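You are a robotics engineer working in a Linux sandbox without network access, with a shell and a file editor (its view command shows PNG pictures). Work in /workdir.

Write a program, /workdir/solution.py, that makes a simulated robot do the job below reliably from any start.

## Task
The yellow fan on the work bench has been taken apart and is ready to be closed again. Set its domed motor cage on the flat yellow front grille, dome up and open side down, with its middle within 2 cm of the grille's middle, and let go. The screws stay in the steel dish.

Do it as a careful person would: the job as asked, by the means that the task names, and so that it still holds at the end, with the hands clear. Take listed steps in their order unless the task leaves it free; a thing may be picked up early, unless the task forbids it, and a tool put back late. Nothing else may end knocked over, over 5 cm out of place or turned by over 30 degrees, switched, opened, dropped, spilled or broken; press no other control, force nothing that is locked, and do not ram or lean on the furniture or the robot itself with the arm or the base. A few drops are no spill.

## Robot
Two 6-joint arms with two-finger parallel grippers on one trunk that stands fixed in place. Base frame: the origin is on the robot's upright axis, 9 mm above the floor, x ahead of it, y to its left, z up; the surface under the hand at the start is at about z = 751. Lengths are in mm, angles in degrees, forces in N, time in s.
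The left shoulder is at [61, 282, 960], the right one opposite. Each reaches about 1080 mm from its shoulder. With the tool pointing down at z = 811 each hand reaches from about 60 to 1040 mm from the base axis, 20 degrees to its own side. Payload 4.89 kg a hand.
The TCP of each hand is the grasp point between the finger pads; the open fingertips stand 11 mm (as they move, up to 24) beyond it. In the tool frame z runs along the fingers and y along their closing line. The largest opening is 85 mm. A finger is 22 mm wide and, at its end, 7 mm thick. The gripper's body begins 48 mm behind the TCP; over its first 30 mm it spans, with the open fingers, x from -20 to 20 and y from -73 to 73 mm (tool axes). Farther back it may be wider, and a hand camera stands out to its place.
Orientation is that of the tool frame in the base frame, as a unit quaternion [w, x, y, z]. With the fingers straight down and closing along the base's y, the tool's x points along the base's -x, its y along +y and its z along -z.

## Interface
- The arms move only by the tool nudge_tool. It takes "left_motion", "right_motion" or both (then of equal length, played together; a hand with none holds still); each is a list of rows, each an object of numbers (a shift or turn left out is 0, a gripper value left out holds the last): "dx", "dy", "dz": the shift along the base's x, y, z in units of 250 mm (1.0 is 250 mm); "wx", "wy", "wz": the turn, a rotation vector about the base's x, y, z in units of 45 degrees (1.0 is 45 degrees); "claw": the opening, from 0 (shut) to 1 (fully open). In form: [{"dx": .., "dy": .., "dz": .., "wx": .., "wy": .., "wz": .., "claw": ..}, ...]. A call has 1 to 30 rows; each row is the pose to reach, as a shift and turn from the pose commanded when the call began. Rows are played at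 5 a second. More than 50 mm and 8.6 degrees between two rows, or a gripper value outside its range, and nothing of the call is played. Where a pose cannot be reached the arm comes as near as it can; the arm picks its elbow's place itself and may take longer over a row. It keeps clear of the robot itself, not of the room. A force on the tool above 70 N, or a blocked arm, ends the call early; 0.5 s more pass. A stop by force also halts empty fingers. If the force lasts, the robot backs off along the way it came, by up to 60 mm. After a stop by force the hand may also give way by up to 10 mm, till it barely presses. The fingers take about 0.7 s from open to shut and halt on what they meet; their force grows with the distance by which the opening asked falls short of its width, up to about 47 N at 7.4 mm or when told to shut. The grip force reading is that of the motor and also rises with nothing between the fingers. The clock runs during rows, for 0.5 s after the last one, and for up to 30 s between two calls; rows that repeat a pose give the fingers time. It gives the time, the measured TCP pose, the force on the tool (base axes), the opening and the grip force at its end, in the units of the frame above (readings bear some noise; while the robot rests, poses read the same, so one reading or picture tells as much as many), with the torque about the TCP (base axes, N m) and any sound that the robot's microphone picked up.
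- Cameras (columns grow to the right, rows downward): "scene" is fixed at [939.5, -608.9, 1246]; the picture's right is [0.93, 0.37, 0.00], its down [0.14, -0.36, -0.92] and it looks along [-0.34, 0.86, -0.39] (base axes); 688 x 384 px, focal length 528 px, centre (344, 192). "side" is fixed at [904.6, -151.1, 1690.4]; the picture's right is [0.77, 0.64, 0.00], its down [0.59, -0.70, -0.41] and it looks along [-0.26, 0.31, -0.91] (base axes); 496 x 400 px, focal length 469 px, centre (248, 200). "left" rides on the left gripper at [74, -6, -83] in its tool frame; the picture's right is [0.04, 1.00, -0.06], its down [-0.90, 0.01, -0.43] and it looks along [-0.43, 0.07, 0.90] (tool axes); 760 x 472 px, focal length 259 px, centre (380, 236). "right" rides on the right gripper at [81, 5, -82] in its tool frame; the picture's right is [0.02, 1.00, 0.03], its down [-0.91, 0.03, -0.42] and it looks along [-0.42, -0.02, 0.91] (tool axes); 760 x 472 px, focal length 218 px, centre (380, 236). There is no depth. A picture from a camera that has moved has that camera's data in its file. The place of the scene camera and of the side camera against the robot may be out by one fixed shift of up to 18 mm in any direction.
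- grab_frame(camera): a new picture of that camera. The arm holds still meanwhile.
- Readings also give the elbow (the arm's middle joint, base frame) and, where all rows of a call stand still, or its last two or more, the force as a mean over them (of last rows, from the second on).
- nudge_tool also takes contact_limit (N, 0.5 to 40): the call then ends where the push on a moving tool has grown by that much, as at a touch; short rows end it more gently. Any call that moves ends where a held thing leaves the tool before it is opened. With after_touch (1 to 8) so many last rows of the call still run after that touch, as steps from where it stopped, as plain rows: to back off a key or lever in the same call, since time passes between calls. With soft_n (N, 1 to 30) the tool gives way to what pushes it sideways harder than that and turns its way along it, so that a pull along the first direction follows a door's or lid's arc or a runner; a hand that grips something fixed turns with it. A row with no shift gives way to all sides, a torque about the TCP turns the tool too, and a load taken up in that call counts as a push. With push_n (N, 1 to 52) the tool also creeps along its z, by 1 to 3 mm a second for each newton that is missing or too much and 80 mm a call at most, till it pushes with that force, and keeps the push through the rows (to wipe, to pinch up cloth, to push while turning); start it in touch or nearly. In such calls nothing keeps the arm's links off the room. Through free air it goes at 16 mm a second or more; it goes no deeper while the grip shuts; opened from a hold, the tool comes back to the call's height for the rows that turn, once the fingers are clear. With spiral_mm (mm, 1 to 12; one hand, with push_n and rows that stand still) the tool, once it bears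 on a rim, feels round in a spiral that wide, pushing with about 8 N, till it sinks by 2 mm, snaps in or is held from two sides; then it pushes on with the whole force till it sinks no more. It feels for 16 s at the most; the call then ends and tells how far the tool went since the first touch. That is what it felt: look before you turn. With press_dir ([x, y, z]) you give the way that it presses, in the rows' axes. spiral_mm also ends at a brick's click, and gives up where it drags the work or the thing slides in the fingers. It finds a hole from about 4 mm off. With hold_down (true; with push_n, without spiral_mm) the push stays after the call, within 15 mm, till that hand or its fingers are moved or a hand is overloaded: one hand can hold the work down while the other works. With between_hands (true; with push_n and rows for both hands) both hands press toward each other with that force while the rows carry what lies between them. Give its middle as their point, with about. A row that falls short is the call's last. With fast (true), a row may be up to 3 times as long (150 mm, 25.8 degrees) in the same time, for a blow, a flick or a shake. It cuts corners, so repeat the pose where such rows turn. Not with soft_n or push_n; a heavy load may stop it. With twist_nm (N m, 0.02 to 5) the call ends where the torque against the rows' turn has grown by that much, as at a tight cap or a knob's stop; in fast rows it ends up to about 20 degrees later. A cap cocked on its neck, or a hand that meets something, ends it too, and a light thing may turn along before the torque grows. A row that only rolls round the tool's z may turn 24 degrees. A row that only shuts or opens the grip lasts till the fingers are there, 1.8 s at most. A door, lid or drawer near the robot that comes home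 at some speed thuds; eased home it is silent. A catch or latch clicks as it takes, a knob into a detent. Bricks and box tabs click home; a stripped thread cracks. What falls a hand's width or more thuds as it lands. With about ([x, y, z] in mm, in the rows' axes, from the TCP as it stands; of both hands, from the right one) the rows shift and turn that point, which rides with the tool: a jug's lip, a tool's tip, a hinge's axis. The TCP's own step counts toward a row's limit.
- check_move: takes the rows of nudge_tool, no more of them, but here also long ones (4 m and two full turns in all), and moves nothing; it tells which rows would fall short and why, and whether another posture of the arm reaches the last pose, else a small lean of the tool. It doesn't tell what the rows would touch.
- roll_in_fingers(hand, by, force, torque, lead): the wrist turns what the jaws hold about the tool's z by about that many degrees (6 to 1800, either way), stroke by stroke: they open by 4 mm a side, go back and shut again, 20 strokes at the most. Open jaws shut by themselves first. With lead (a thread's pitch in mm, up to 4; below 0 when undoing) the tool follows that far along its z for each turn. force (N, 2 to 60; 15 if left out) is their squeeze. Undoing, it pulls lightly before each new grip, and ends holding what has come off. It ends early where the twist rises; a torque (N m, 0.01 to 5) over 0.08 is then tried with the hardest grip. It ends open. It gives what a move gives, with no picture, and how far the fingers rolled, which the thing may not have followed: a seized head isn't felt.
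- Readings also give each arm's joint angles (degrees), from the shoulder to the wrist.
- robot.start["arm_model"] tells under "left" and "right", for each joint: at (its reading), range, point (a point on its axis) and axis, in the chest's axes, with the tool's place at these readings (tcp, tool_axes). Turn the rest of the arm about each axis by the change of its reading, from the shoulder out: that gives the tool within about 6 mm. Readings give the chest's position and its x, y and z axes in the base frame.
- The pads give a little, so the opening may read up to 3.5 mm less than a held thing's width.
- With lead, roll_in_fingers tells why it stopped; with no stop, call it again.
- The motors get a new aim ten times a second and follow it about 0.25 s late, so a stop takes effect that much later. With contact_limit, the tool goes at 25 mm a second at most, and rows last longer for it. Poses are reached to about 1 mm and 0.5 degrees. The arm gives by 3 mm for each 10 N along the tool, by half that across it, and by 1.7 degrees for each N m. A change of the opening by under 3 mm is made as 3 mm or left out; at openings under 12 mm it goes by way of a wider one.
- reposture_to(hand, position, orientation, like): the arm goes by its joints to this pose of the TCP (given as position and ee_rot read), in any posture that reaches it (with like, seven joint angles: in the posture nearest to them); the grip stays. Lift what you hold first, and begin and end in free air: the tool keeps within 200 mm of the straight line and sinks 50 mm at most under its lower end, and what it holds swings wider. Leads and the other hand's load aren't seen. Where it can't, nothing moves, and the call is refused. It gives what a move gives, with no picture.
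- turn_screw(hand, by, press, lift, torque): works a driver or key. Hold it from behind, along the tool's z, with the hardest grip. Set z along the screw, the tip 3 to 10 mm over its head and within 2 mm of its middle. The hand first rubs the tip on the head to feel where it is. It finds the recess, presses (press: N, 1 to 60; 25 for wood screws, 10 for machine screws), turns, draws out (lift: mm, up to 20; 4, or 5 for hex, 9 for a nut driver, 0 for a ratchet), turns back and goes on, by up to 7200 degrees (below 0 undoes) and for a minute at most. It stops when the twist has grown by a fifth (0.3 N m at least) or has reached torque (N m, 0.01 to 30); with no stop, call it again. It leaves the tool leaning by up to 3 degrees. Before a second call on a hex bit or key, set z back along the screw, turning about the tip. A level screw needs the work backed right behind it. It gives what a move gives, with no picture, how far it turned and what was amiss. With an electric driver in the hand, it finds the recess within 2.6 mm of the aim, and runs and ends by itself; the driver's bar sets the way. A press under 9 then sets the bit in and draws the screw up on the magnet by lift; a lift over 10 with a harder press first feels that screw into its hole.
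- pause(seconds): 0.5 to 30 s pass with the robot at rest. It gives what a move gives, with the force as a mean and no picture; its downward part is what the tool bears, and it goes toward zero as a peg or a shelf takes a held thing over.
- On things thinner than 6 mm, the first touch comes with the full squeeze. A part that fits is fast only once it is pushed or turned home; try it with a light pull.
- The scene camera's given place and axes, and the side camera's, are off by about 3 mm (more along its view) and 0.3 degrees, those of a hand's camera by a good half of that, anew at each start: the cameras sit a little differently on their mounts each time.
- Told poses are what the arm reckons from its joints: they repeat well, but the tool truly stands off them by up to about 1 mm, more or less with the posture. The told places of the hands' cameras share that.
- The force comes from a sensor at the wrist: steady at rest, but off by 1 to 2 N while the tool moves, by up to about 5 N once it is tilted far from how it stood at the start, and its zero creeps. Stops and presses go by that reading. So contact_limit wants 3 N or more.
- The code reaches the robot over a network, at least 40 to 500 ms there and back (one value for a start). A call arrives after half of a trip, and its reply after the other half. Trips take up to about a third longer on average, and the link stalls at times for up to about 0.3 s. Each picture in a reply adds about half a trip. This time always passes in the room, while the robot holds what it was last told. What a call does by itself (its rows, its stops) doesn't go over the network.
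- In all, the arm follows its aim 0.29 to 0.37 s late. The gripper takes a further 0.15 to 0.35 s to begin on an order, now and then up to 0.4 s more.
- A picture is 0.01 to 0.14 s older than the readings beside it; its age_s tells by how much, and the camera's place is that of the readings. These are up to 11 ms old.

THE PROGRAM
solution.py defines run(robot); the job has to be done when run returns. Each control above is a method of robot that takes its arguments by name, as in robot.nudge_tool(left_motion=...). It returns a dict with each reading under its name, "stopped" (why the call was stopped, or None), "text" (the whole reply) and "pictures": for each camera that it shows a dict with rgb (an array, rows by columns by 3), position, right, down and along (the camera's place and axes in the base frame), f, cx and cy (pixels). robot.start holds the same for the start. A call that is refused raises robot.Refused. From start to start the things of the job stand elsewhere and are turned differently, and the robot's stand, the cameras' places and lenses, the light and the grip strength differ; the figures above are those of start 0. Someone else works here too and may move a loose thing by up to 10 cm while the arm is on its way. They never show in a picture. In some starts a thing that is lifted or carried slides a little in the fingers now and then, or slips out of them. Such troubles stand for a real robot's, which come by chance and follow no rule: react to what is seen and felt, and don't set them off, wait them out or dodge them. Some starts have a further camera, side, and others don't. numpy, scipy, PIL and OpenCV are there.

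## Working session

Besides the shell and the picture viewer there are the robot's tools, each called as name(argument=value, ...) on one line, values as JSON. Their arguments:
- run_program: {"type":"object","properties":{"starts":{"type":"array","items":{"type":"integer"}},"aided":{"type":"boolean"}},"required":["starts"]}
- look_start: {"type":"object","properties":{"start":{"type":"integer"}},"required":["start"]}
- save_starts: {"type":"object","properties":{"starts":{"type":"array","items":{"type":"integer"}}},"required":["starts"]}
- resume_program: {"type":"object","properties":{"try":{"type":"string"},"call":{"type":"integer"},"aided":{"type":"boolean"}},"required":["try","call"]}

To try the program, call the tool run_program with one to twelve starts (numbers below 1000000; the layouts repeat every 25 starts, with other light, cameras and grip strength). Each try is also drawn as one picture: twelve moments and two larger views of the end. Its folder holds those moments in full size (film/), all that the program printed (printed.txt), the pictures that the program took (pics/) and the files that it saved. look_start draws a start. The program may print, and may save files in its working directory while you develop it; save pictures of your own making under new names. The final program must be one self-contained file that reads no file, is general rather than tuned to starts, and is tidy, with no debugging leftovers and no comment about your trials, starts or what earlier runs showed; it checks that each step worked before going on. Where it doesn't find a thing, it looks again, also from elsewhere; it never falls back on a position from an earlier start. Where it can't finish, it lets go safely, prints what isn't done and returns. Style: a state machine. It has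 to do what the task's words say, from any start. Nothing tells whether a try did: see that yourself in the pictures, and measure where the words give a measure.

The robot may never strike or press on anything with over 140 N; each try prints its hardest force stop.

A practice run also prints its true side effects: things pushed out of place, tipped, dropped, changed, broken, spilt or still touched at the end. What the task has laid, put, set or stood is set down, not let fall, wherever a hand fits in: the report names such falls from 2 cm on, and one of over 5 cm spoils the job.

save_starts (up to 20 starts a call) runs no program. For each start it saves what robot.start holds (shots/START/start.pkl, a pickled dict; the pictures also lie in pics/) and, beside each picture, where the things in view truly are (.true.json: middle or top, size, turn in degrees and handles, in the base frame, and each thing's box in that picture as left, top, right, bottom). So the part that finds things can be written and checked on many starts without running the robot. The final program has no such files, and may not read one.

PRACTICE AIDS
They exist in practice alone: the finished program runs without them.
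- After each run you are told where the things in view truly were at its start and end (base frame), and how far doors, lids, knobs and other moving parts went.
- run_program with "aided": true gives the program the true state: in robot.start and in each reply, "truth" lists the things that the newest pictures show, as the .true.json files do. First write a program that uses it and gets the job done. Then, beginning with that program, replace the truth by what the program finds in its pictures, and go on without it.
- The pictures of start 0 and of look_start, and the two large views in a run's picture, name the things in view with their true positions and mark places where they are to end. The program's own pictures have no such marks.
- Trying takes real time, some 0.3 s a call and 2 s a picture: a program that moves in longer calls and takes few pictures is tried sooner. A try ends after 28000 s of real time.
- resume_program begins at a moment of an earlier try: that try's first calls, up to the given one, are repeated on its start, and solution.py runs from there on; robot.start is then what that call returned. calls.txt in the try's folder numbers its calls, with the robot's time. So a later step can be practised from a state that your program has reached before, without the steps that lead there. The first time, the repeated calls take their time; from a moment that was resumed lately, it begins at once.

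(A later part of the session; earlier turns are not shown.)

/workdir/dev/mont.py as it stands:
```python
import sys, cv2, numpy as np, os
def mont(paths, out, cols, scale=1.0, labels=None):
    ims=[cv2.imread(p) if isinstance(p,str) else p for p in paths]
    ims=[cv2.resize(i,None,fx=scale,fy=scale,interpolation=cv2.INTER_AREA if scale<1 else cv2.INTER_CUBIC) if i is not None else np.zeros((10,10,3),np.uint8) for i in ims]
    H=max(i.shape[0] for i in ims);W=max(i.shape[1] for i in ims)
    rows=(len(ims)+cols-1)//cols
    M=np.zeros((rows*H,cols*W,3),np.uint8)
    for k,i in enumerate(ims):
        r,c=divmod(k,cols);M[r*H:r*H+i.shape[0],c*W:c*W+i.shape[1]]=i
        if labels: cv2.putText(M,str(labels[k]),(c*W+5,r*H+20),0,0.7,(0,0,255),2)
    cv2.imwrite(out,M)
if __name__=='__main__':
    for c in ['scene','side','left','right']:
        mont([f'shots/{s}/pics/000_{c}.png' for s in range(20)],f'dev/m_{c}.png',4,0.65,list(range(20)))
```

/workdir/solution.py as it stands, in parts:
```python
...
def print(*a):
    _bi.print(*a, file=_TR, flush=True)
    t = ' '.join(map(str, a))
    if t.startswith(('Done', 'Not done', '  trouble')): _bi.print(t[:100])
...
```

```bash
cd /workdir && grep -v "pause\|see grille" runs/023_start3007/trace.txt | sed -n 14,135p | cut -c1-165 | sed 's/ T=\[[^]]*\]//; s/^ *//'
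```

```text
state: pinch
#11 nudge t=17.3 right n=1 p=[685.8, -164.4, 931.5] F=[0.9, -1.1, 0.0] w=20.5 roll=-123.9  
#13 nudge t=23.4 right n=21 p=[665.1, -129.1, 859.9] F=[0.8, -0.7, 0.1] w=20.5 roll=-120.7  
#14 nudge t=24.9 right n=1 p=[665.1, -129.1, 859.9] F=[1.1, -0.4, 0.4] w=7.9 roll=-120.2  
state: lift
#16 nudge t=28.4 right n=7 p=[664.4, -129.0, 902.8] F=[1.0, -0.9, -0.3] w=0.0 roll=-120.1 stopped in row 7 (right hand): the held thing le
trouble: the cage left the fingers
state: release
#17 nudge t=29.9 right n=2 p=[666.5, -128.0, 902.8] F=[0.7, -0.4, -0.5] w=14.7 roll=-120.0  
state: withdraw
#18 nudge t=30.8 right n=1 p=[666.4, -128.1, 902.9] F=[0.8, -0.5, -0.3] w=14.7 roll=-120.0  
#20 nudge t=33.6 right n=5 p=[676.8, -144.6, 937.0] F=[0.6, -0.3, -0.3] w=14.7 roll=-121.5  
#22 nudge t=36.7 right n=6 p=[687.1, -162.4, 971.8] F=[0.7, -0.4, -0.7] w=14.7 roll=-123.0  
state: inspect
#24 nudge t=43.0 right n=22 p=[649.0, -127.3, 1020.8] F=[0.0, -0.5, -0.8] w=85.1 roll=-13.9  
#25 nudge t=44.1 right n=2 p=[647.3, -126.4, 1021.4] F=[0.3, -0.5, -0.8] w=85.1 roll=-12.2  
see cage (559.4 -154.1 755.1 yaw 62.4 tilt 11.0) 0.89  cpu 0.6
state: inspect
#29 nudge t=46.6 right n=3 p=[626.6, -74.9, 1013.1] F=[0.1, -0.1, -0.7] w=85.1 roll=-11.1  
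see cage (560.4 -153.5 753.9 yaw 62.3 tilt 11.0) 0.92  cpu 0.3
the middles are 418.9 mm apart, the axes 434.7 mm; the cage is -19.4 mm over its seat and tilted by 11.0 degrees
state: choose
plan [-1, 1] 9.1 right side -1 lean 30 flip 1 turn -203 goalyaw -141 cost 3.8 on_grille True
state: approach
#33 nudge t=52.7 left n=22 p=[409.9, 506.7, 1104.8] F=[0.3, -0.3, -0.8] w=85.1 roll=-37.3  
#34 nudge t=54.0 left n=3 p=[390.1, 525.2, 1110.8] F=[1.0, -0.1, 0.2] w=85.1 roll=-40.8  
#35 nudge t=59.1 right n=22 p=[677.2, -61.8, 946.7] F=[0.6, -0.6, -0.5] w=20.9 roll=-118.9  
#36 nudge t=61.2 right n=7 p=[685.7, -59.4, 935.3] F=[0.7, -0.7, -0.3] w=20.9 roll=-137.6  
see cage (555.9 -151.9 757.0 yaw 62.1 tilt 11.4) 0.74  cpu 0.3
state: pinch
#40 nudge t=63.0 right n=1 p=[687.6, -60.9, 938.7] F=[0.4, -0.4, -0.3] w=20.9 roll=-137.5  
#42 nudge t=69.3 right n=22 p=[642.1, -51.9, 865.7] F=[0.7, -0.4, -0.1] w=20.9 roll=-136.2  
#43 nudge t=71.4 right n=7 p=[627.4, -49.9, 842.0] F=[1.1, -0.3, -0.1] w=20.9 roll=-135.8  
#44 nudge t=77.1 right n=1 p=[627.5, -49.9, 842.0] F=[0.8, -1.1, 0.2] w=9.9 roll=-135.7  
trouble: the jaws stand at 9.9 mm, which is not the plate
state: release
#46 nudge t=79.5 right n=2 p=[628.7, -47.9, 840.9] F=[0.4, -0.3, 0.0] w=17.2 roll=-135.6  
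state: withdraw
#47 nudge t=80.4 right n=1 p=[628.7, -48.0, 840.9] F=[0.6, -0.5, -0.2] w=17.2 roll=-135.6  
#49 nudge t=83.3 right n=5 p=[650.0, -51.0, 875.4] F=[0.3, -0.3, -0.3] w=17.2 roll=-136.2  
#51 nudge t=86.1 right n=5 p=[671.1, -54.2, 908.6] F=[0.1, -0.6, -0.5] w=17.2 roll=-136.7  
state: inspect
#53 nudge t=92.4 right n=22 p=[631.7, -70.8, 998.8] F=[0.3, -0.4, -0.8] w=84.7 roll=-29.8  
#54 nudge t=94.5 right n=7 p=[624.5, -73.5, 1013.9] F=[0.4, 0.5, -0.4] w=84.7 roll=-11.7  
#55 nudge t=99.6 left n=22 p=[879.3, 89.6, 969.8] F=[1.2, 0.5, 0.0] w=85.1 roll=-8.3  
#56 nudge t=100.9 left n=3 p=[899.7, 72.2, 963.7] F=[0.6, 0.4, -0.2] w=85.1 roll=-8.0  
see cage (557.4 -152.4 754.4 yaw 61.6 tilt 11.0) 0.92  cpu 0.3
the middles are 420.7 mm apart, the axes 437.0 mm; the cage is -18.8 mm over its seat and tilted by 11.0 degrees
state: choose
plan [1] 10.1 right side 1 lean 30 flip 1 turn 128 goalyaw -171 cost 4.1 on_grille True
state: approach
#60 nudge t=107.0 left n=22 p=[409.7, 507.2, 1104.3] F=[1.3, -0.1, -0.3] w=85.1 roll=-37.7  
#61 nudge t=108.3 left n=3 p=[389.5, 525.3, 1110.9] F=[0.8, 0.0, 0.5] w=85.1 roll=-40.5  
#62 nudge t=112.6 right n=18 p=[561.7, 6.0, 936.3] F=[-1.2, 0.0, -1.1] w=21.1 roll=64.7  
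see cage (555.7 -153.6 756.9 yaw 61.6 tilt 11.0) 0.81  cpu 0.3
state: pinch
#66 nudge t=114.4 right n=1 p=[559.8, 4.9, 938.1] F=[-1.1, 0.2, -1.2] w=21.1 roll=64.7  
#68 nudge t=120.7 right n=22 p=[590.4, -28.7, 865.5] F=[-0.9, 0.4, -1.3] w=21.1 roll=59.9  
#69 nudge t=122.8 right n=7 p=[600.3, -38.5, 843.1] F=[-0.9, 1.0, -0.8] w=20.9 roll=58.4  
#70 nudge t=124.3 right n=1 p=[600.2, -38.6, 843.0] F=[-1.4, 0.2, -1.1] w=7.9 roll=58.4  
state: lift
#72 nudge t=127.5 right n=7 p=[592.1, -54.6, 908.6] F=[-0.8, 0.4, -5.8] w=7.9 roll=56.4  
see cage (558.2 -156.6 797.1 yaw 61.9 tilt 2.9) 0.64  cpu 0.3
state: turn
#77 nudge t=134.9 right n=22 p=[450.1, -169.9, 910.0] F=[0.4, -0.3, -4.3] w=7.9 roll=-85.3  
#78 nudge t=136.8 right n=6 p=[457.3, -198.0, 909.4] F=[0.9, -0.4, -4.2] w=7.9 roll=-107.6  
state: carry
see cage (557.1 -161.1 795.0 yaw -170.9 tilt 0.6) 0.89  cpu 0.3
#82 nudge t=141.0 right n=13 p=[603.8, -114.1, 915.5] F=[0.7, -0.5, -5.0] w=7.9 roll=-96.0  
state: carry
see cage (705.2 -76.5 801.9 yaw -170.6 tilt 0.1) 0.9  cpu 0.3
#86 nudge t=144.4 right n=9 p=[704.6, -58.4, 929.7] F=[1.0, -0.6, -4.5] w=7.9 roll=-91.3  
state: carry
see cage (805.7 -20.0 817.1 yaw -170.6 tilt 0.2) 0.87  cpu 0.3
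#90 nudge t=148.0 right n=10 p=[804.0, -2.2, 927.1] F=[0.6, -0.6, -4.4] w=7.9 roll=-87.8  
state: carry
see cage (906.5 32.2 808.3 yaw -170.7 tilt 2.2) 0.87  cpu 0.3
#94 nudge t=150.6 right n=5 p=[843.8, 17.1, 929.5] F=[0.9, -0.3, -4.7] w=7.9 roll=-87.4  
state: align
#95 nudge t=155.3 left n=20 p=[836.1, 214.6, 1041.9] F=[-0.5, 0.6, -0.6] w=85.1 roll=-19.2  
see cage (943.2 56.2 809.2 yaw -170.1 tilt 0.2) 0.89  cpu 0.3
#99 nudge t=157.6 right n=3 p=[843.2, 19.2, 915.5] F=[0.9, -0.2, -4.2] w=7.9 roll=-87.2  
state: align
#100 nudge t=158.9 left n=3 p=[873.7, 163.2, 1081.3] F=[0.3, 0.6, -0.9] w=85.1 roll=-16.7  
see cage (942.4 58.6 796.0 yaw -170.2 tilt 0.1) 0.88  cpu 0.3
state: lower
#104 nudge t=164.7 right n=21 p=[843.4, 18.8, 886.6] F=[1.0, -0.1, -3.0] w=7.9 roll=-86.8 stopped in row 21 (right hand): the force on the 
see cage (947.7 57.9 770.6 yaw -171.2 tilt 1.8) 0.89  cpu 0.3
the middles are 6.8 mm apart, the axes 4.0 mm; the cage is -2.6 mm over its seat and tilted by 1.8 degrees
state: release
#108 nudge t=167.1 right n=2 p=[841.9, 18.6, 886.9] F=[2.2, -0.2, -0.8] w=15.6 roll=-86.6  
state: withdraw
#109 nudge t=168.0 right n=1 p=[841.8, 18.6, 886.9] F=[2.1, -0.3, -0.1] w=15.6 roll=-86.6  
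#111 nudge t=171.1 right n=6 p=[844.6, -4.9, 919.9] F=[1.4, 0.0, -0.5] w=15.6 roll=-88.6  
#113 nudge t=173.9 right n=5 p=[848.3, -26.7, 952.0] F=[0.8, -0.5, -0.9] w=15.6 roll=-90.4  
state: inspect
#115 nudge t=180.2 left n=22 p=[390.0, 525.4, 1110.2] F=[1.0, 0.1, -0.5] w=85.1 roll=-40.6  
#116 nudge t=185.1 right n=21 p=[862.1, 29.4, 1038.0] F=[0.0, -0.4, -0.9] w=85.1 roll=-8.3  
#117 nudge t=190.2 left n=22 p=[937.5, 256.1, 1036.8] F=[0.6, 0.2, -0.8] w=85.1 roll=-31.2  
see cage (950.1 56.5 770.1 yaw -170.9 tilt 2.7) 0.9  cpu 0.3
the middles are 6.3 mm apart, the axes 5.5 mm; the cage is -2.6 mm over its seat and tilted by 2.7 degrees
state: finish
Done: the motor cage is seated on the grille and the hands are clear.
```

View /workdir/runs/023_start3007/film.png

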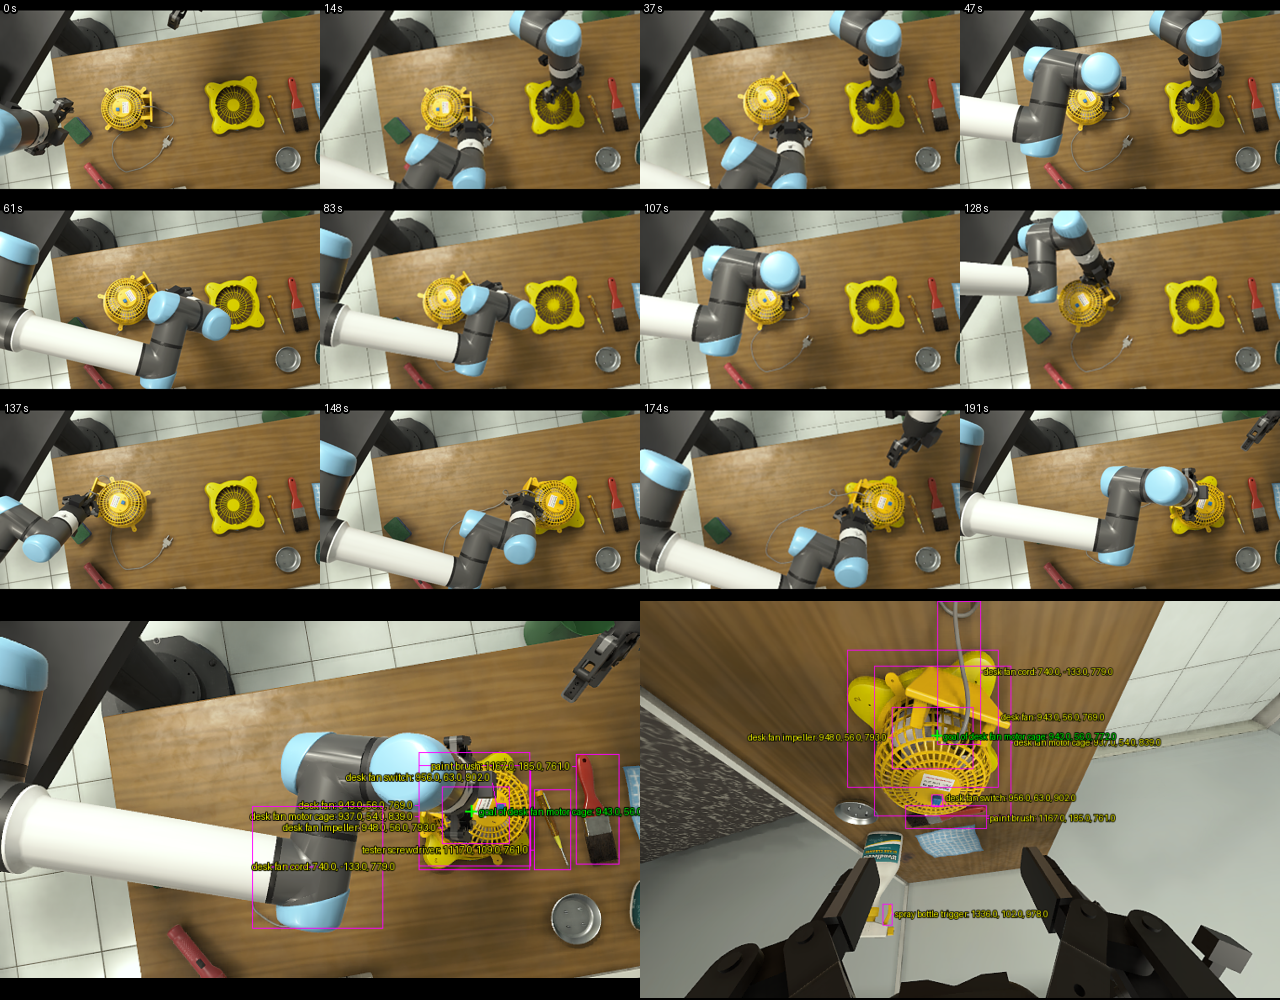

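```bash
cd /workdir && cp dev/sol.py solution.py && python -c "import solution" && grep -nE "open\(|pickle|truth|imwrite|TODO|start [0-9]|trial" solution.py; wc -l solution.py; awk 'length>104' solution.py
```

```text
1102 solution.py
                    contrast = view.read(filled, uv - step, np.nan) - view.read(filled, uv + step, np.nan)
```

run_program(starts=[20,21,22,23,24,71306,82511,93717,104903,215107,326313,437518])

```text
start 20: the program ran to its end; ended at 106 s after 67 calls; force stops 0; side effects: none; picture: runs/024_start20/film.png
truly, at the start (base frame, mm): desk fan motor cage middle [689.0, -39.0, 837.0], turned 19.0 degrees; desk fan middle [955.0, 148.0, 783.0], turned -134.0 degrees; desk fan switch middle [676.0, -20.0, 900.0], slid to 0.0 (shut 0.0, open 12.0); sponge middle [565.0, -370.0, 784.0]; desk fan impeller middle [686.0, -31.0, 791.0], turned to -13.0 degrees (shut 0.0, open 360.0); desk fan cord middle [787.0, -174.0, 796.0]; desk fan plug middle [828.0, -206.0, 774.0], turned 124.0 degrees
truly, at the end (base frame, mm): desk fan motor cage middle [948.0, 140.0, 854.0], turned -44.0 degrees; desk fan middle [955.0, 148.0, 783.0], turned -134.0 degrees; desk fan switch middle [958.0, 159.0, 917.0], slid to 0.0 (shut 0.0, open 12.0); desk fan impeller middle [955.0, 148.0, 808.0], turned to -15.2 degrees (shut 0.0, open 360.0); desk fan cord middle [820.0, -115.0, 795.0]; desk fan plug middle [828.0, -206.0, 774.0], turned 124.0 degrees; tester screwdriver middle [1147.0, 220.0, 775.0], turned -40.0 degrees; paint brush middle [1176.0, 317.0, 776.0], turned -43.0 degrees
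truly, parts that move: desk fan switch slides from 0 (shut) to 12 (open) mm: 0 at the start, 0 to 0 on the way, 0 at the end; desk fan impeller turns from 0 (shut) to 360 (open) degrees: -13 at the start, -19.5 to -13 on the way, -15.2 at the end; spares drawer slides from 0 (shut) to 320 (open) mm: 0 at the start, 0 to 0 on the way, 0 at the end; tool drawer slides from 0 (shut) to 320 (open) mm: 0 at the start, 0 to 0 on the way, 0 at the end; spray bottle trigger turns from 0 (shut) to 20 (open) degrees: -0 at the start, -0 to -0 on the way, -0 at the end
state: survey
state: inspect
  the middles are 324.5 mm apart, the axes 322.0 mm; the cage is -19.8 mm over its seat and tilted by 0.3 degrees
state: choose
state: approach
state: pinch
state: lift
state: turn
state: carry
state: carry
state: carry
state: align
state: align
state: lower
  the middles are 9.1 mm apart, the axes 1.2 mm; the cage is -2.0 mm over its seat and tilted by 1.1 degrees
state: release
state: withdraw
state: inspect
  the middles are 10.4 mm apart, the axes 0.7 mm; the cage is -3.1 mm over its seat and tilted by 1.9 degrees
state: finish
Done: the motor cage is seated on the grille and the hands are clear.

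start 21: the program ran to its end; ended at 71 s after 66 calls; force stops 0; side effects: none; picture: runs/024_start21/film.png
truly, at the start (base frame, mm): desk fan motor cage middle [652.0, -187.0, 823.0], turned -103.0 degrees; desk fan middle [951.0, 39.0, 769.0], turned -136.0 degrees; desk fan switch middle [676.0, -186.0, 885.0], slid to 0.0 (shut 0.0, open 12.0); desk fan cord middle [735.0, -327.0, 797.0]; sponge middle [522.0, -377.0, 769.0]; torch middle [695.0, -578.0, 775.0], turned -31.0 degrees; desk fan impeller middle [661.0, -189.0, 777.0], turned to -2.7 degrees (shut 0.0, open 360.0); desk fan plug middle [806.0, -300.0, 760.0], turned 148.0 degrees
truly, at the end (base frame, mm): desk fan motor cage middle [943.0, 32.0, 839.0], turned -46.0 degrees; desk fan middle [951.0, 40.0, 769.0], turned -136.0 degrees; desk fan switch middle [954.0, 51.0, 902.0], slid to 0.0 (shut 0.0, open 12.0); desk fan impeller middle [951.0, 40.0, 794.0], turned to -6.1 degrees (shut 0.0, open 360.0); desk fan cord middle [891.0, -194.0, 785.0]; desk fan plug middle [817.0, -290.0, 760.0], turned 135.0 degrees; tester screwdriver middle [1102.0, 120.0, 761.0], turned -57.0 degrees; paint brush middle [1152.0, 179.0, 761.0], turned -39.0 degrees
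truly, parts that move: desk fan switch slides from 0 (shut) to 12 (open) mm: 0 at the start, 0 to 0 on the way, 0 at the end; desk fan impeller turns from 0 (shut) to 360 (open) degrees: -2.7 at the start, -6.2 to -2.4 on the way, -6.1 at the end; spares drawer slides from 0 (shut) to 320 (open) mm: 0 at the start, 0 to 0 on the way, 0 at the end; tool drawer slides from 0 (shut) to 320 (open) mm: 0 at the start, 0 to 0 on the way, 0 at the end
state: survey
state: inspect
  the middles are 373.5 mm apart, the axes 367.8 mm; the cage is -19.9 mm over its seat and tilted by 0.3 degrees
state: choose
state: approach
state: pinch
state: lift
state: turn
state: carry
state: carry
state: carry
state: align
state: align
state: lower
  the middles are 9.5 mm apart, the axes 1.2 mm; the cage is -2.9 mm over its seat and tilted by 1.7 degrees
state: release
state: withdraw
state: inspect
  the middles are 9.9 mm apart, the axes 1.2 mm; the cage is -4.1 mm over its seat and tilted by 2.0 degrees
state: finish
Done: the motor cage is seated on the grille and the hands are clear.

start 22: the program ran to its end; ended at 90 s after 72 calls; force stops 0; side effects: none; picture: runs/024_start22/film.png
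truly, at the start (base frame, mm): desk fan motor cage middle [542.0, 420.0, 837.0], turned 131.0 degrees; desk fan middle [605.0, 676.0, 783.0], turned -92.0 degrees; desk fan switch middle [528.0, 400.0, 900.0], slid to 0.0 (shut 0.0, open 12.0); desk fan impeller middle [535.0, 414.0, 791.0], turned to -0.0 degrees (shut 0.0, open 360.0); sponge middle [547.0, 57.0, 784.0]; tester screwdriver middle [697.0, 820.0, 775.0], turned -5.0 degrees; desk fan cord middle [683.0, 347.0, 789.0]
truly, at the end (base frame, mm): desk fan motor cage middle [605.0, 665.0, 854.0], turned -2.0 degrees; desk fan middle [605.0, 676.0, 783.0], turned -92.0 degrees; desk fan switch middle [599.0, 687.0, 917.0], slid to 0.0 (shut 0.0, open 12.0); desk fan impeller middle [605.0, 676.0, 808.0], turned to 8.4 degrees (shut 0.0, open 360.0); desk fan cord middle [662.0, 353.0, 794.0]; tester screwdriver middle [697.0, 820.0, 775.0], turned -5.0 degrees; desk fan plug middle [695.0, 333.0, 774.0], turned 74.0 degrees; screw dish middle [861.0, 836.0, 779.0], turned -92.0 degrees; paint brush middle [638.0, 944.0, 776.0], turned 13.0 degrees
truly, parts that move: desk fan switch slides from 0 (shut) to 12 (open) mm: 0 at the start, 0 to 0 on the way, 0 at the end; desk fan impeller turns from 0 (shut) to 360 (open) degrees: -0 at the start, -0 to 8.4 on the way, 8.4 at the end
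state: survey
state: inspect
  the middles are 261.3 mm apart, the axes 268.8 mm; the cage is -19.3 mm over its seat and tilted by 0.2 degrees
state: choose
state: approach
state: pinch
state: lift
state: turn
state: carry
state: carry
state: carry
state: align
state: align
state: lower
  the middles are 8.9 mm apart, the axes 1.6 mm; the cage is -2.5 mm over its seat and tilted by 1.3 degrees
state: release
state: withdraw
state: inspect
  the middles are 9.6 mm apart, the axes 1.3 mm; the cage is -3.6 mm over its seat and tilted by 1.8 degrees
state: finish
Done: the motor cage is seated on the grille and the hands are clear.

start 23: the program ran to its end; ended at 76 s after 71 calls; force stops 0; side effects: none; picture: runs/024_start23/film.png
truly, at the start (base frame, mm): desk fan motor cage middle [610.0, -119.0, 839.0], turned -13.0 degrees; desk fan middle [939.0, 128.0, 785.0], turned -133.0 degrees; desk fan switch middle [609.0, -95.0, 901.0], slid to 0.0 (shut 0.0, open 12.0); desk fan impeller middle [612.0, -110.0, 793.0], turned to -4.8 degrees (shut 0.0, open 360.0); sponge middle [552.0, -305.0, 785.0]; desk fan cord middle [737.0, -212.0, 799.0]; desk fan plug middle [789.0, -202.0, 776.0], turned 97.0 degrees
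truly, at the end (base frame, mm): desk fan motor cage middle [934.0, 119.0, 858.0], turned -43.0 degrees; desk fan middle [939.0, 128.0, 785.0], turned -133.0 degrees; desk fan switch middle [949.0, 136.0, 921.0], slid to 0.0 (shut 0.0, open 12.0); desk fan impeller middle [938.0, 128.0, 812.0], turned to -1.8 degrees (shut 0.0, open 360.0); desk fan cord middle [827.0, -135.0, 800.0]; desk fan plug middle [789.0, -202.0, 776.0], turned 97.0 degrees; tester screwdriver middle [1079.0, 244.0, 777.0], turned -35.0 degrees
truly, parts that move: desk fan switch slides from 0 (shut) to 12 (open) mm: 0 at the start, 0 to 0 on the way, 0 at the end; desk fan impeller turns from 0 (shut) to 360 (open) degrees: -4.8 at the start, -5 to -1.8 on the way, -1.8 at the end; spares drawer slides from 0 (shut) to 320 (open) mm: 0 at the start, 0 to 0 on the way, 0 at the end; tool drawer slides from 0 (shut) to 320 (open) mm: 0 at the start, 0 to 0 on the way, 0 at the end
state: survey
state: inspect
  the middles are 409.7 mm apart, the axes 402.7 mm; the cage is -22.2 mm over its seat and tilted by 0.3 degrees
state: choose
state: approach
state: pinch
state: lift
state: turn
state: carry
state: carry
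state: carry
state: carry
state: align
state: align
state: lower
  the middles are 9.0 mm apart, the axes 1.6 mm; the cage is +0.3 mm over its seat and tilted by 0.8 degrees
state: release
state: withdraw
state: inspect
  the middles are 10.4 mm apart, the axes 1.8 mm; the cage is -0.0 mm over its seat and tilted by 4.3 degrees
state: finish
Done: the motor cage is seated on the grille and the hands are clear.

start 24: the program ran to its end; ended at 91 s after 68 calls; force stops 0; side effects: none; picture: runs/024_start24/film.png
truly, at the start (base frame, mm): desk fan motor cage middle [736.0, -137.0, 829.0], turned 49.0 degrees; desk fan middle [938.0, -25.0, 775.0], turned -142.0 degrees; desk fan switch middle [715.0, -126.0, 891.0], slid to 0.0 (shut 0.0, open 12.0); desk fan cord middle [747.0, -295.0, 780.0]; sponge middle [505.0, -390.0, 775.0]; desk fan impeller middle [729.0, -131.0, 783.0], turned to -8.5 degrees (shut 0.0, open 360.0); desk fan plug middle [781.0, -296.0, 766.0], turned 25.0 degrees; spares drawer middle [613.0, -155.0, 642.0], slid to 0.0 (shut 0.0, open 320.0)
truly, at the end (base frame, mm): desk fan motor cage middle [931.0, -31.0, 848.0], turned -51.0 degrees; desk fan middle [938.0, -25.0, 775.0], turned -142.0 degrees; desk fan switch middle [945.0, -12.0, 911.0], slid to 0.0 (shut 0.0, open 12.0); desk fan impeller middle [938.0, -25.0, 802.0], turned to -12.4 degrees (shut 0.0, open 360.0); desk fan cord middle [755.0, -269.0, 787.0]; desk fan plug middle [781.0, -296.0, 766.0], turned 25.0 degrees; tester screwdriver middle [1128.0, 16.0, 767.0], turned -87.0 degrees
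truly, parts that move: desk fan switch slides from 0 (shut) to 12 (open) mm: 0 at the start, 0 to 0 on the way, 0 at the end; desk fan impeller turns from 0 (shut) to 360 (open) degrees: -8.5 at the start, -20.1 to -8.5 on the way, -12.4 at the end; spares drawer slides from 0 (shut) to 320 (open) mm: 0 at the start, 0 to 0 on the way, 0 at the end; spray bottle trigger turns from 0 (shut) to 20 (open) degrees: -0 at the start, -0 to -0 on the way, -0 at the end
state: survey
state: inspect
  the middles are 230.2 mm apart, the axes 233.4 mm; the cage is -20.2 mm over its seat and tilted by 0.2 degrees
state: choose
state: approach
state: pinch
state: lift
state: turn
state: carry
state: carry
state: carry
state: align
state: align
state: lower
  the middles are 8.7 mm apart, the axes 0.5 mm; the cage is -0.5 mm over its seat and tilted by 0.1 degrees
state: release
state: withdraw
state: inspect
  the middles are 8.7 mm apart, the axes 0.4 mm; the cage is -0.0 mm over its seat and tilted by 0.1 degrees
state: finish
Done: the motor cage is seated on the grille and the hands are clear.

start 71306: the program ran to its end; ended at 85 s after 69 calls; force stops 0; side effects: none; picture: runs/024_start71306/film.png
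truly, at the start (base frame, mm): desk fan motor cage middle [664.0, -97.0, 826.0], turned 146.0 degrees; desk fan middle [942.0, 68.0, 772.0], turned -139.0 degrees; desk fan switch middle [656.0, -119.0, 888.0], slid to 0.0 (shut 0.0, open 12.0); sponge middle [492.0, -297.0, 772.0]; desk fan cord middle [734.0, -206.0, 778.0]; desk fan plug middle [732.0, -272.0, 763.0], turned 51.0 degrees; desk fan impeller middle [659.0, -104.0, 780.0], turned to 3.7 degrees (shut 0.0, open 360.0); torch middle [660.0, -466.0, 778.0], turned -27.0 degrees
truly, at the end (base frame, mm): desk fan motor cage middle [932.0, 69.0, 843.0], turned -99.0 degrees; desk fan middle [942.0, 68.0, 772.0], turned -139.0 degrees; desk fan switch middle [954.0, 70.0, 906.0], slid to 0.0 (shut 0.0, open 12.0); desk fan impeller middle [943.0, 69.0, 797.0], turned to 10.5 degrees (shut 0.0, open 360.0); desk fan cord middle [763.0, -82.0, 783.0]; paint brush middle [1144.0, 238.0, 764.0], turned -69.0 degrees; tester screwdriver middle [1111.0, 94.0, 764.0], turned -77.0 degrees; spray bottle trigger middle [1326.0, 125.0, 981.0], turned to -0.0 degrees (shut 0.0, open 20.0)
truly, parts that move: desk fan switch slides from 0 (shut) to 12 (open) mm: 0 at the start, 0 to 0 on the way, 0 at the end; desk fan impeller turns from 0 (shut) to 360 (open) degrees: 3.7 at the start, 3.7 to 18.9 on the way, 10.5 at the end; spares drawer slides from 0 (shut) to 320 (open) mm: 0 at the start, 0 to 0 on the way, 0 at the end; spray bottle trigger turns from 0 (shut) to 20 (open) degrees: -0 at the start, -0 to -0 on the way, -0 at the end
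state: survey
state: inspect
  the middles are 322.5 mm apart, the axes 330.6 mm; the cage is -20.3 mm over its seat and tilted by 0.2 degrees
state: choose
state: approach
state: pinch
state: lift
state: turn
state: carry
state: carry
state: carry
state: align
state: align
state: lower
  the middles are 8.9 mm apart, the axes 1.1 mm; the cage is +1.0 mm over its seat and tilted by 0.7 degrees
state: release
state: withdraw
state: inspect
  the middles are 9.9 mm apart, the axes 2.8 mm; the cage is -1.6 mm over its seat and tilted by 2.9 degrees
state: finish
Done: the motor cage is seated on the grille and the hands are clear.

start 82511: the program ran to its end; ended at 87 s after 72 calls; force stops 0; side effects: none; picture: runs/024_start82511/film.png
truly, at the start (base frame, mm): desk fan motor cage middle [544.0, 406.0, 836.0], turned 103.0 degrees; desk fan middle [611.0, 639.0, 782.0], turned -94.0 degrees; sponge middle [595.0, 98.0, 783.0]; desk fan switch middle [523.0, 395.0, 899.0], slid to 0.0 (shut 0.0, open 12.0); desk fan impeller middle [535.0, 404.0, 790.0], turned to 0.7 degrees (shut 0.0, open 360.0); desk fan cord middle [658.0, 293.0, 787.0]; torch middle [815.0, 58.0, 788.0], turned 25.0 degrees; desk fan plug middle [669.0, 312.0, 773.0], turned 81.0 degrees
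truly, at the end (base frame, mm): desk fan motor cage middle [609.0, 629.0, 852.0], turned -3.0 degrees; desk fan middle [610.0, 640.0, 782.0], turned -94.0 degrees; desk fan switch middle [604.0, 650.0, 916.0], slid to 0.0 (shut 0.0, open 12.0); desk fan impeller middle [609.0, 640.0, 807.0], turned to 1.8 degrees (shut 0.0, open 360.0); desk fan cord middle [649.0, 329.0, 792.0]; desk fan plug middle [669.0, 312.0, 773.0], turned 81.0 degrees; tester screwdriver middle [690.0, 805.0, 774.0], turned 11.0 degrees; screw dish middle [871.0, 793.0, 778.0], turned -94.0 degrees; sponge middle [595.0, 98.0, 783.0]; paint brush middle [714.0, 911.0, 775.0], turned -19.0 degrees
truly, parts that move: desk fan switch slides from 0 (shut) to 12 (open) mm: 0 at the start, 0 to 0 on the way, 0 at the end; desk fan impeller turns from 0 (shut) to 360 (open) degrees: 0.7 at the start, -6.7 to 1.8 on the way, 1.8 at the end
state: survey
state: inspect
  the middles are 240.9 mm apart, the axes 245.2 mm; the cage is -20.8 mm over its seat and tilted by 0.1 degrees
state: choose
state: approach
state: pinch
state: lift
state: turn
state: carry
state: carry
state: carry
state: align
state: align
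state: lower
  the middles are 9.3 mm apart, the axes 1.2 mm; the cage is -1.8 mm over its seat and tilted by 1.4 degrees
state: release
state: withdraw
state: inspect
  the middles are 10.4 mm apart, the axes 0.6 mm; the cage is -3.4 mm over its seat and tilted by 1.8 degrees
state: finish
Done: the motor cage is seated on the grille and the hands are clear.

start 93717: the program ran to its end; ended at 134 s after 95 calls; force stops 0; side effects: none; picture: runs/024_start93717/film.png
truly, at the start (base frame, mm): desk fan motor cage middle [698.0, -109.0, 833.0], turned -37.0 degrees; desk fan middle [966.0, 128.0, 780.0], turned -132.0 degrees; desk fan switch middle [708.0, -87.0, 896.0], slid to 0.0 (shut 0.0, open 12.0); sponge middle [605.0, -355.0, 780.0]; desk fan impeller middle [704.0, -102.0, 788.0], turned to -42.7 degrees (shut 0.0, open 360.0); desk fan plug middle [750.0, -293.0, 772.0], turned 120.0 degrees
truly, at the end (base frame, mm): desk fan motor cage middle [959.0, 120.0, 850.0], turned -42.0 degrees; desk fan middle [966.0, 128.0, 780.0], turned -132.0 degrees; desk fan switch middle [968.0, 140.0, 913.0], slid to 0.0 (shut 0.0, open 12.0); desk fan impeller middle [966.0, 128.0, 804.0], turned to -52.8 degrees (shut 0.0, open 360.0); desk fan cord middle [894.0, -153.0, 792.0]; tester screwdriver middle [1122.0, 222.0, 772.0], turned -34.0 degrees; desk fan plug middle [755.0, -264.0, 771.0], turned 111.0 degrees; paint brush middle [1131.0, 288.0, 772.0], turned -31.0 degrees
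truly, parts that move: desk fan switch slides from 0 (shut) to 12 (open) mm: 0 at the start, 0 to 0 on the way, 0 at the end; desk fan impeller turns from 0 (shut) to 360 (open) degrees: -42.7 at the start, -54.5 to -42.7 on the way, -52.8 at the end; spares drawer slides from 0 (shut) to 320 (open) mm: 0 at the start, 0 to 0 on the way, 0 at the end; tool drawer slides from 0 (shut) to 320 (open) mm: 0 at the start, 0 to 0 on the way, 0 at the end
state: survey
state: inspect
  the middles are 357.3 mm apart, the axes 348.3 mm; the cage is -19.7 mm over its seat and tilted by 0.1 degrees
state: choose
state: approach
state: pinch
state: lift
  trouble: the cage did not come up firmly in the fingers
state: put_down
state: release
state: withdraw
state: inspect
  the middles are 355.1 mm apart, the axes 346.4 mm; the cage is -20.6 mm over its seat and tilted by 0.1 degrees
state: choose
state: approach
state: pinch
state: lift
state: turn
state: carry
state: carry
state: carry
state: align
state: align
state: lower
  the middles are 9.1 mm apart, the axes 1.1 mm; the cage is -1.8 mm over its seat and tilted by 1.3 degrees
state: release
state: withdraw
state: inspect
  the middles are 10.9 mm apart, the axes 0.8 mm; the cage is -3.4 mm over its seat and tilted by 1.9 degrees
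state: finish
Done: the motor cage is seated on the grille and the hands are clear.

start 104903: the program ran to its end; ended at 101 s after 69 calls; force stops 0; side effects: none; picture: runs/024_start104903/film.png
truly, at the start (base frame, mm): desk fan motor cage middle [720.0, -96.0, 828.0], turned 75.0 degrees; desk fan middle [923.0, 62.0, 774.0], turned -133.0 degrees; desk fan switch middle [696.0, -95.0, 891.0], slid to 0.0 (shut 0.0, open 12.0); sponge middle [589.0, -439.0, 775.0]; desk fan cord middle [745.0, -224.0, 780.0]; desk fan impeller middle [711.0, -93.0, 782.0], turned to 0.0 degrees (shut 0.0, open 360.0); desk fan plug middle [791.0, -302.0, 765.0], turned 19.0 degrees; torch middle [710.0, -556.0, 781.0], turned -87.0 degrees
truly, at the end (base frame, mm): desk fan motor cage middle [917.0, 54.0, 848.0], turned -43.0 degrees; desk fan middle [923.0, 62.0, 774.0], turned -133.0 degrees; desk fan switch middle [928.0, 75.0, 910.0], slid to -0.0 (shut 0.0, open 12.0); desk fan impeller middle [923.0, 61.0, 802.0], turned to 10.3 degrees (shut 0.0, open 360.0); tester screwdriver middle [1093.0, 117.0, 766.0], turned -69.0 degrees; paint brush middle [1185.0, 179.0, 767.0], turned -37.0 degrees; desk fan cord middle [746.0, -192.0, 786.0]; screw dish middle [1221.0, 15.0, 770.0], turned -133.0 degrees; desk fan plug middle [791.0, -302.0, 765.0], turned 19.0 degrees; spray bottle trigger middle [1356.0, 205.0, 984.0], turned to -0.0 degrees (shut 0.0, open 20.0); dust cloth middle [1268.0, 338.0, 759.0], its own corners [[1253.0, 482.0, 759.0], [1128.0, 331.0, 760.0], [1280.0, 204.0, 759.0], [1404.0, 355.0, 759.0]], 100% lying open
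truly, parts that move: desk fan switch slides from 0 (shut) to 12 (open) mm: 0 at the start, 0 to 0 on the way, -0 at the end; desk fan impeller turns from 0 (shut) to 360 (open) degrees: 0 at the start, -2.2 to 10.3 on the way, 10.3 at the end; spares drawer slides from 0 (shut) to 320 (open) mm: 0 at the start, 0 to 0 on the way, 0 at the end; tool drawer slides from 0 (shut) to 320 (open) mm: 0 at the start, 0 to 0 on the way, 0 at the end; spray bottle trigger turns from 0 (shut) to 20 (open) degrees: -0 at the start, -0 to -0 on the way, -0 at the end
state: survey
state: inspect
  the middles are 257.2 mm apart, the axes 262.7 mm; the cage is -19.9 mm over its seat and tilted by 0.1 degrees
state: choose
state: approach
state: pinch
state: lift
state: turn
state: carry
state: carry
state: carry
state: align
state: align
state: lower
  the middles are 9.5 mm apart, the axes 1.3 mm; the cage is -0.1 mm over its seat and tilted by 0.3 degrees
state: release
state: withdraw
state: inspect
  the middles are 10.0 mm apart, the axes 2.2 mm; the cage is +0.8 mm over its seat and tilted by 0.6 degrees
state: finish
Done: the motor cage is seated on the grille and the hands are clear.

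start 215107: the program ran to its end; ended at 115 s after 76 calls; force stops 0; side effects: none; picture: runs/024_start215107/film.png
truly, at the start (base frame, mm): desk fan motor cage middle [576.0, -168.0, 823.0], turned 122.0 degrees; desk fan middle [943.0, 56.0, 769.0], turned -141.0 degrees; desk fan switch middle [560.0, -185.0, 885.0], slid to 0.0 (shut 0.0, open 12.0); sponge middle [446.0, -345.0, 769.0]; desk fan impeller middle [568.0, -173.0, 777.0], turned to 0.3 degrees (shut 0.0, open 360.0); torch middle [620.0, -472.0, 775.0], turned -20.0 degrees; desk fan cord middle [687.0, -234.0, 774.0]; desk fan plug middle [781.0, -206.0, 760.0], turned -5.0 degrees
truly, at the end (base frame, mm): desk fan motor cage middle [936.0, 49.0, 839.0], turned -51.0 degrees; desk fan middle [944.0, 57.0, 769.0], turned -141.0 degrees; desk fan switch middle [948.0, 67.0, 902.0], slid to 0.0 (shut 0.0, open 12.0); desk fan impeller middle [944.0, 56.0, 793.0], turned to 9.5 degrees (shut 0.0, open 360.0); tester screwdriver middle [1117.0, 110.0, 761.0], turned -40.0 degrees; paint brush middle [1167.0, 186.0, 761.0], turned -50.0 degrees; desk fan cord middle [736.0, -181.0, 778.0]; desk fan plug middle [782.0, -206.0, 760.0], turned -3.0 degrees; spray bottle trigger middle [1336.0, 103.0, 978.0], turned to -0.0 degrees (shut 0.0, open 20.0); screw dish middle [1233.0, -29.0, 765.0], turned -141.0 degrees; spray bottle middle [1349.0, 69.0, 888.0], turned -70.0 degrees; dust cloth middle [1322.0, 284.0, 754.0], its own corners [[1325.0, 429.0, 754.0], [1182.0, 296.0, 754.0], [1316.0, 150.0, 754.0], [1459.0, 283.0, 754.0]], 100% lying open
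truly, parts that move: desk fan switch slides from 0 (shut) to 12 (open) mm: 0 at the start, 0 to 0 on the way, 0 at the end; desk fan impeller turns from 0 (shut) to 360 (open) degrees: 0.3 at the start, -3.5 to 9.7 on the way, 9.5 at the end; spares drawer slides from 0 (shut) to 320 (open) mm: 0 at the start, 0 to 0 on the way, 0 at the end; spray bottle trigger turns from 0 (shut) to 20 (open) degrees: -0 at the start, -0 to -0 on the way, -0 at the end; tool drawer slides from 0 (shut) to 320 (open) mm: 0 at the start, 0 to 0 on the way, 0 at the end
state: survey
state: inspect
  the middles are 429.5 mm apart, the axes 438.6 mm; the cage is -18.9 mm over its seat and tilted by 0.4 degrees
state: choose
state: approach
state: pinch
state: lift
state: turn
state: carry
state: carry
state: carry
state: carry
state: align
state: align
state: lower
  the middles are 9.6 mm apart, the axes 0.9 mm; the cage is -2.3 mm over its seat and tilted by 1.2 degrees
state: release
state: withdraw
state: inspect
  the middles are 10.8 mm apart, the axes 1.2 mm; the cage is -2.3 mm over its seat and tilted by 2.1 degrees
state: finish
Done: the motor cage is seated on the grille and the hands are clear.

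start 326313: the program ran to its end; ended at 90 s after 69 calls; force stops 0; side effects: none; picture: runs/024_start326313/film.png
truly, at the start (base frame, mm): desk fan motor cage middle [619.0, -235.0, 833.0], turned -125.0 degrees; desk fan middle [964.0, -43.0, 779.0], turned -142.0 degrees; desk fan switch middle [642.0, -243.0, 896.0], slid to 0.0 (shut 0.0, open 12.0); desk fan cord middle [617.0, -316.0, 784.0]; desk fan plug middle [743.0, -318.0, 770.0], turned 26.0 degrees; sponge middle [553.0, -443.0, 780.0]; desk fan impeller middle [627.0, -241.0, 787.0], turned to 4.1 degrees (shut 0.0, open 360.0); torch middle [603.0, -613.0, 786.0], turned -68.0 degrees
truly, at the end (base frame, mm): desk fan motor cage middle [957.0, -47.0, 850.0], turned -52.0 degrees; desk fan middle [966.0, -41.0, 779.0], turned -142.0 degrees; desk fan switch middle [969.0, -30.0, 913.0], slid to 0.0 (shut 0.0, open 12.0); desk fan impeller middle [965.0, -41.0, 804.0], turned to -2.1 degrees (shut 0.0, open 360.0); desk fan cord middle [744.0, -258.0, 792.0]; tester screwdriver middle [1149.0, 36.0, 772.0], turned -40.0 degrees; desk fan plug middle [743.0, -318.0, 770.0], turned 26.0 degrees
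truly, parts that move: desk fan switch slides from 0 (shut) to 12 (open) mm: 0 at the start, 0 to 0 on the way, 0 at the end; desk fan impeller turns from 0 (shut) to 360 (open) degrees: 4.1 at the start, -2.1 to 4.1 on the way, -2.1 at the end; spares drawer slides from 0 (shut) to 320 (open) mm: 0 at the start, 0 to 0 on the way, 0 at the end; spray bottle trigger turns from 0 (shut) to 20 (open) degrees: -0 at the start, -0 to -0 on the way, -0 at the end; tool drawer slides from 0 (shut) to 320 (open) mm: 0 at the start, 0 to 0 on the way, 0 at the end
state: survey
state: inspect
  the middles are 393.2 mm apart, the axes 389.3 mm; the cage is -19.5 mm over its seat and tilted by 0.0 degrees
state: choose
state: approach
state: pinch
state: lift
state: turn
state: carry
state: carry
state: carry
state: align
state: align
state: lower
  the middles are 9.8 mm apart, the axes 0.4 mm; the cage is -2.2 mm over its seat and tilted by 1.2 degrees
state: release
state: withdraw
state: inspect
  the middles are 10.0 mm apart, the axes 1.1 mm; the cage is -2.9 mm over its seat and tilted by 2.1 degrees
state: finish
Done: the motor cage is seated on the grille and the hands are clear.

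start 437518: the program ran to its end; ended at 75 s after 72 calls; force stops 0; side effects: none; picture: runs/024_start437518/film.png
truly, at the start (base frame, mm): desk fan motor cage middle [634.0, -204.0, 827.0], turned -124.0 degrees; desk fan middle [947.0, 109.0, 774.0], turned -131.0 degrees; desk fan switch middle [656.0, -212.0, 890.0], slid to 0.0 (shut 0.0, open 12.0); desk fan cord middle [668.0, -252.0, 779.0]; desk fan impeller middle [641.0, -209.0, 782.0], turned to -0.0 degrees (shut 0.0, open 360.0); sponge middle [538.0, -331.0, 774.0]; desk fan plug middle [816.0, -190.0, 765.0], turned 5.0 degrees; torch middle [766.0, -520.0, 780.0], turned -72.0 degrees
truly, at the end (base frame, mm): desk fan motor cage middle [941.0, 102.0, 844.0], turned -40.0 degrees; desk fan middle [949.0, 110.0, 774.0], turned -131.0 degrees; desk fan switch middle [950.0, 122.0, 907.0], slid to 0.0 (shut 0.0, open 12.0); desk fan impeller middle [948.0, 110.0, 798.0], turned to -5.7 degrees (shut 0.0, open 360.0); desk fan cord middle [786.0, -153.0, 783.0]; tester screwdriver middle [1062.0, 231.0, 766.0], turned -26.0 degrees; desk fan plug middle [816.0, -190.0, 765.0], turned 5.0 degrees; paint brush middle [1140.0, 270.0, 766.0], turned -31.0 degrees
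truly, parts that move: desk fan switch slides from 0 (shut) to 12 (open) mm: 0 at the start, 0 to 0 on the way, 0 at the end; desk fan impeller turns from 0 (shut) to 360 (open) degrees: -0 at the start, -5.9 to -0 on the way, -5.7 at the end; spares drawer slides from 0 (shut) to 320 (open) mm: 0 at the start, 0 to 0 on the way, 0 at the end; tool drawer slides from 0 (shut) to 320 (open) mm: 0 at the start, 0 to 0 on the way, 0 at the end
state: survey
state: inspect
  the middles are 441.3 mm apart, the axes 439.6 mm; the cage is -21.8 mm over its seat and tilted by 0.2 degrees
state: choose
state: approach
state: pinch
state: lift
state: turn
state: carry
state: carry
state: carry
state: carry
state: align
state: align
state: lower
  the middles are 9.0 mm apart, the axes 1.1 mm; the cage is -3.2 mm over its seat and tilted by 1.1 degrees
state: release
state: withdraw
state: inspect
  the middles are 9.9 mm apart, the axes 1.2 mm; the cage is -4.9 mm over its seat and tilted by 2.0 degrees
state: finish
Done: the motor cage is seated on the grille and the hands are clear.
```

```bash
cd /workdir && cmp solution.py runs/024_start20/solution.py && echo same; python - <<'E'
import sys,glob,json;sys.path.insert(0,'dev')
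import numpy as np,cv2
from mont import mont
R={20:((948,140),(955,148)),21:((943,32),(951,40)),22:((605,665),(605,676)),23:((934,119),(939,128)),24:((931,-31),(938,-25)),71306:((932,69),(942,68)),82511:((609,629),(610,640)),93717:((959,120),(966,128)),104903:((917,54),(923,62)),215107:((936,49),(944,57)),326313:((957,-47),(966,-41)),437518:((941,102),(949,110))}
print({k:round(float(np.hypot(*np.subtract(*v))),1) for k,v in R.items()})
ims=[]
for k in R:
    f=sorted(glob.glob(f'runs/024_start{k}/pics/*_scene.png'))[-1];im=cv2.imread(f);ims.append(cv2.resize(im,(516,288),interpolation=cv2.INTER_AREA))
for i in (2,3,6):
    f=sorted(glob.glob('runs/024_start93717/pics/*_scene.png'))[i];ims.append(cv2.resize(cv2.imread(f),(516,288),interpolation=cv2.INTER_AREA))
mont(ims,'dev/a.png',3,1,list(R)+['93717 over plate','93717 lift 1','93717 lift 2'])
E
```

```text
same
{20: 10.6, 21: 11.3, 22: 11.0, 23: 10.3, 24: 9.2, 71306: 10.0, 82511: 11.0, 93717: 10.6, 104903: 10.0, 215107: 11.3, 326313: 10.8, 437518: 11.3}
```

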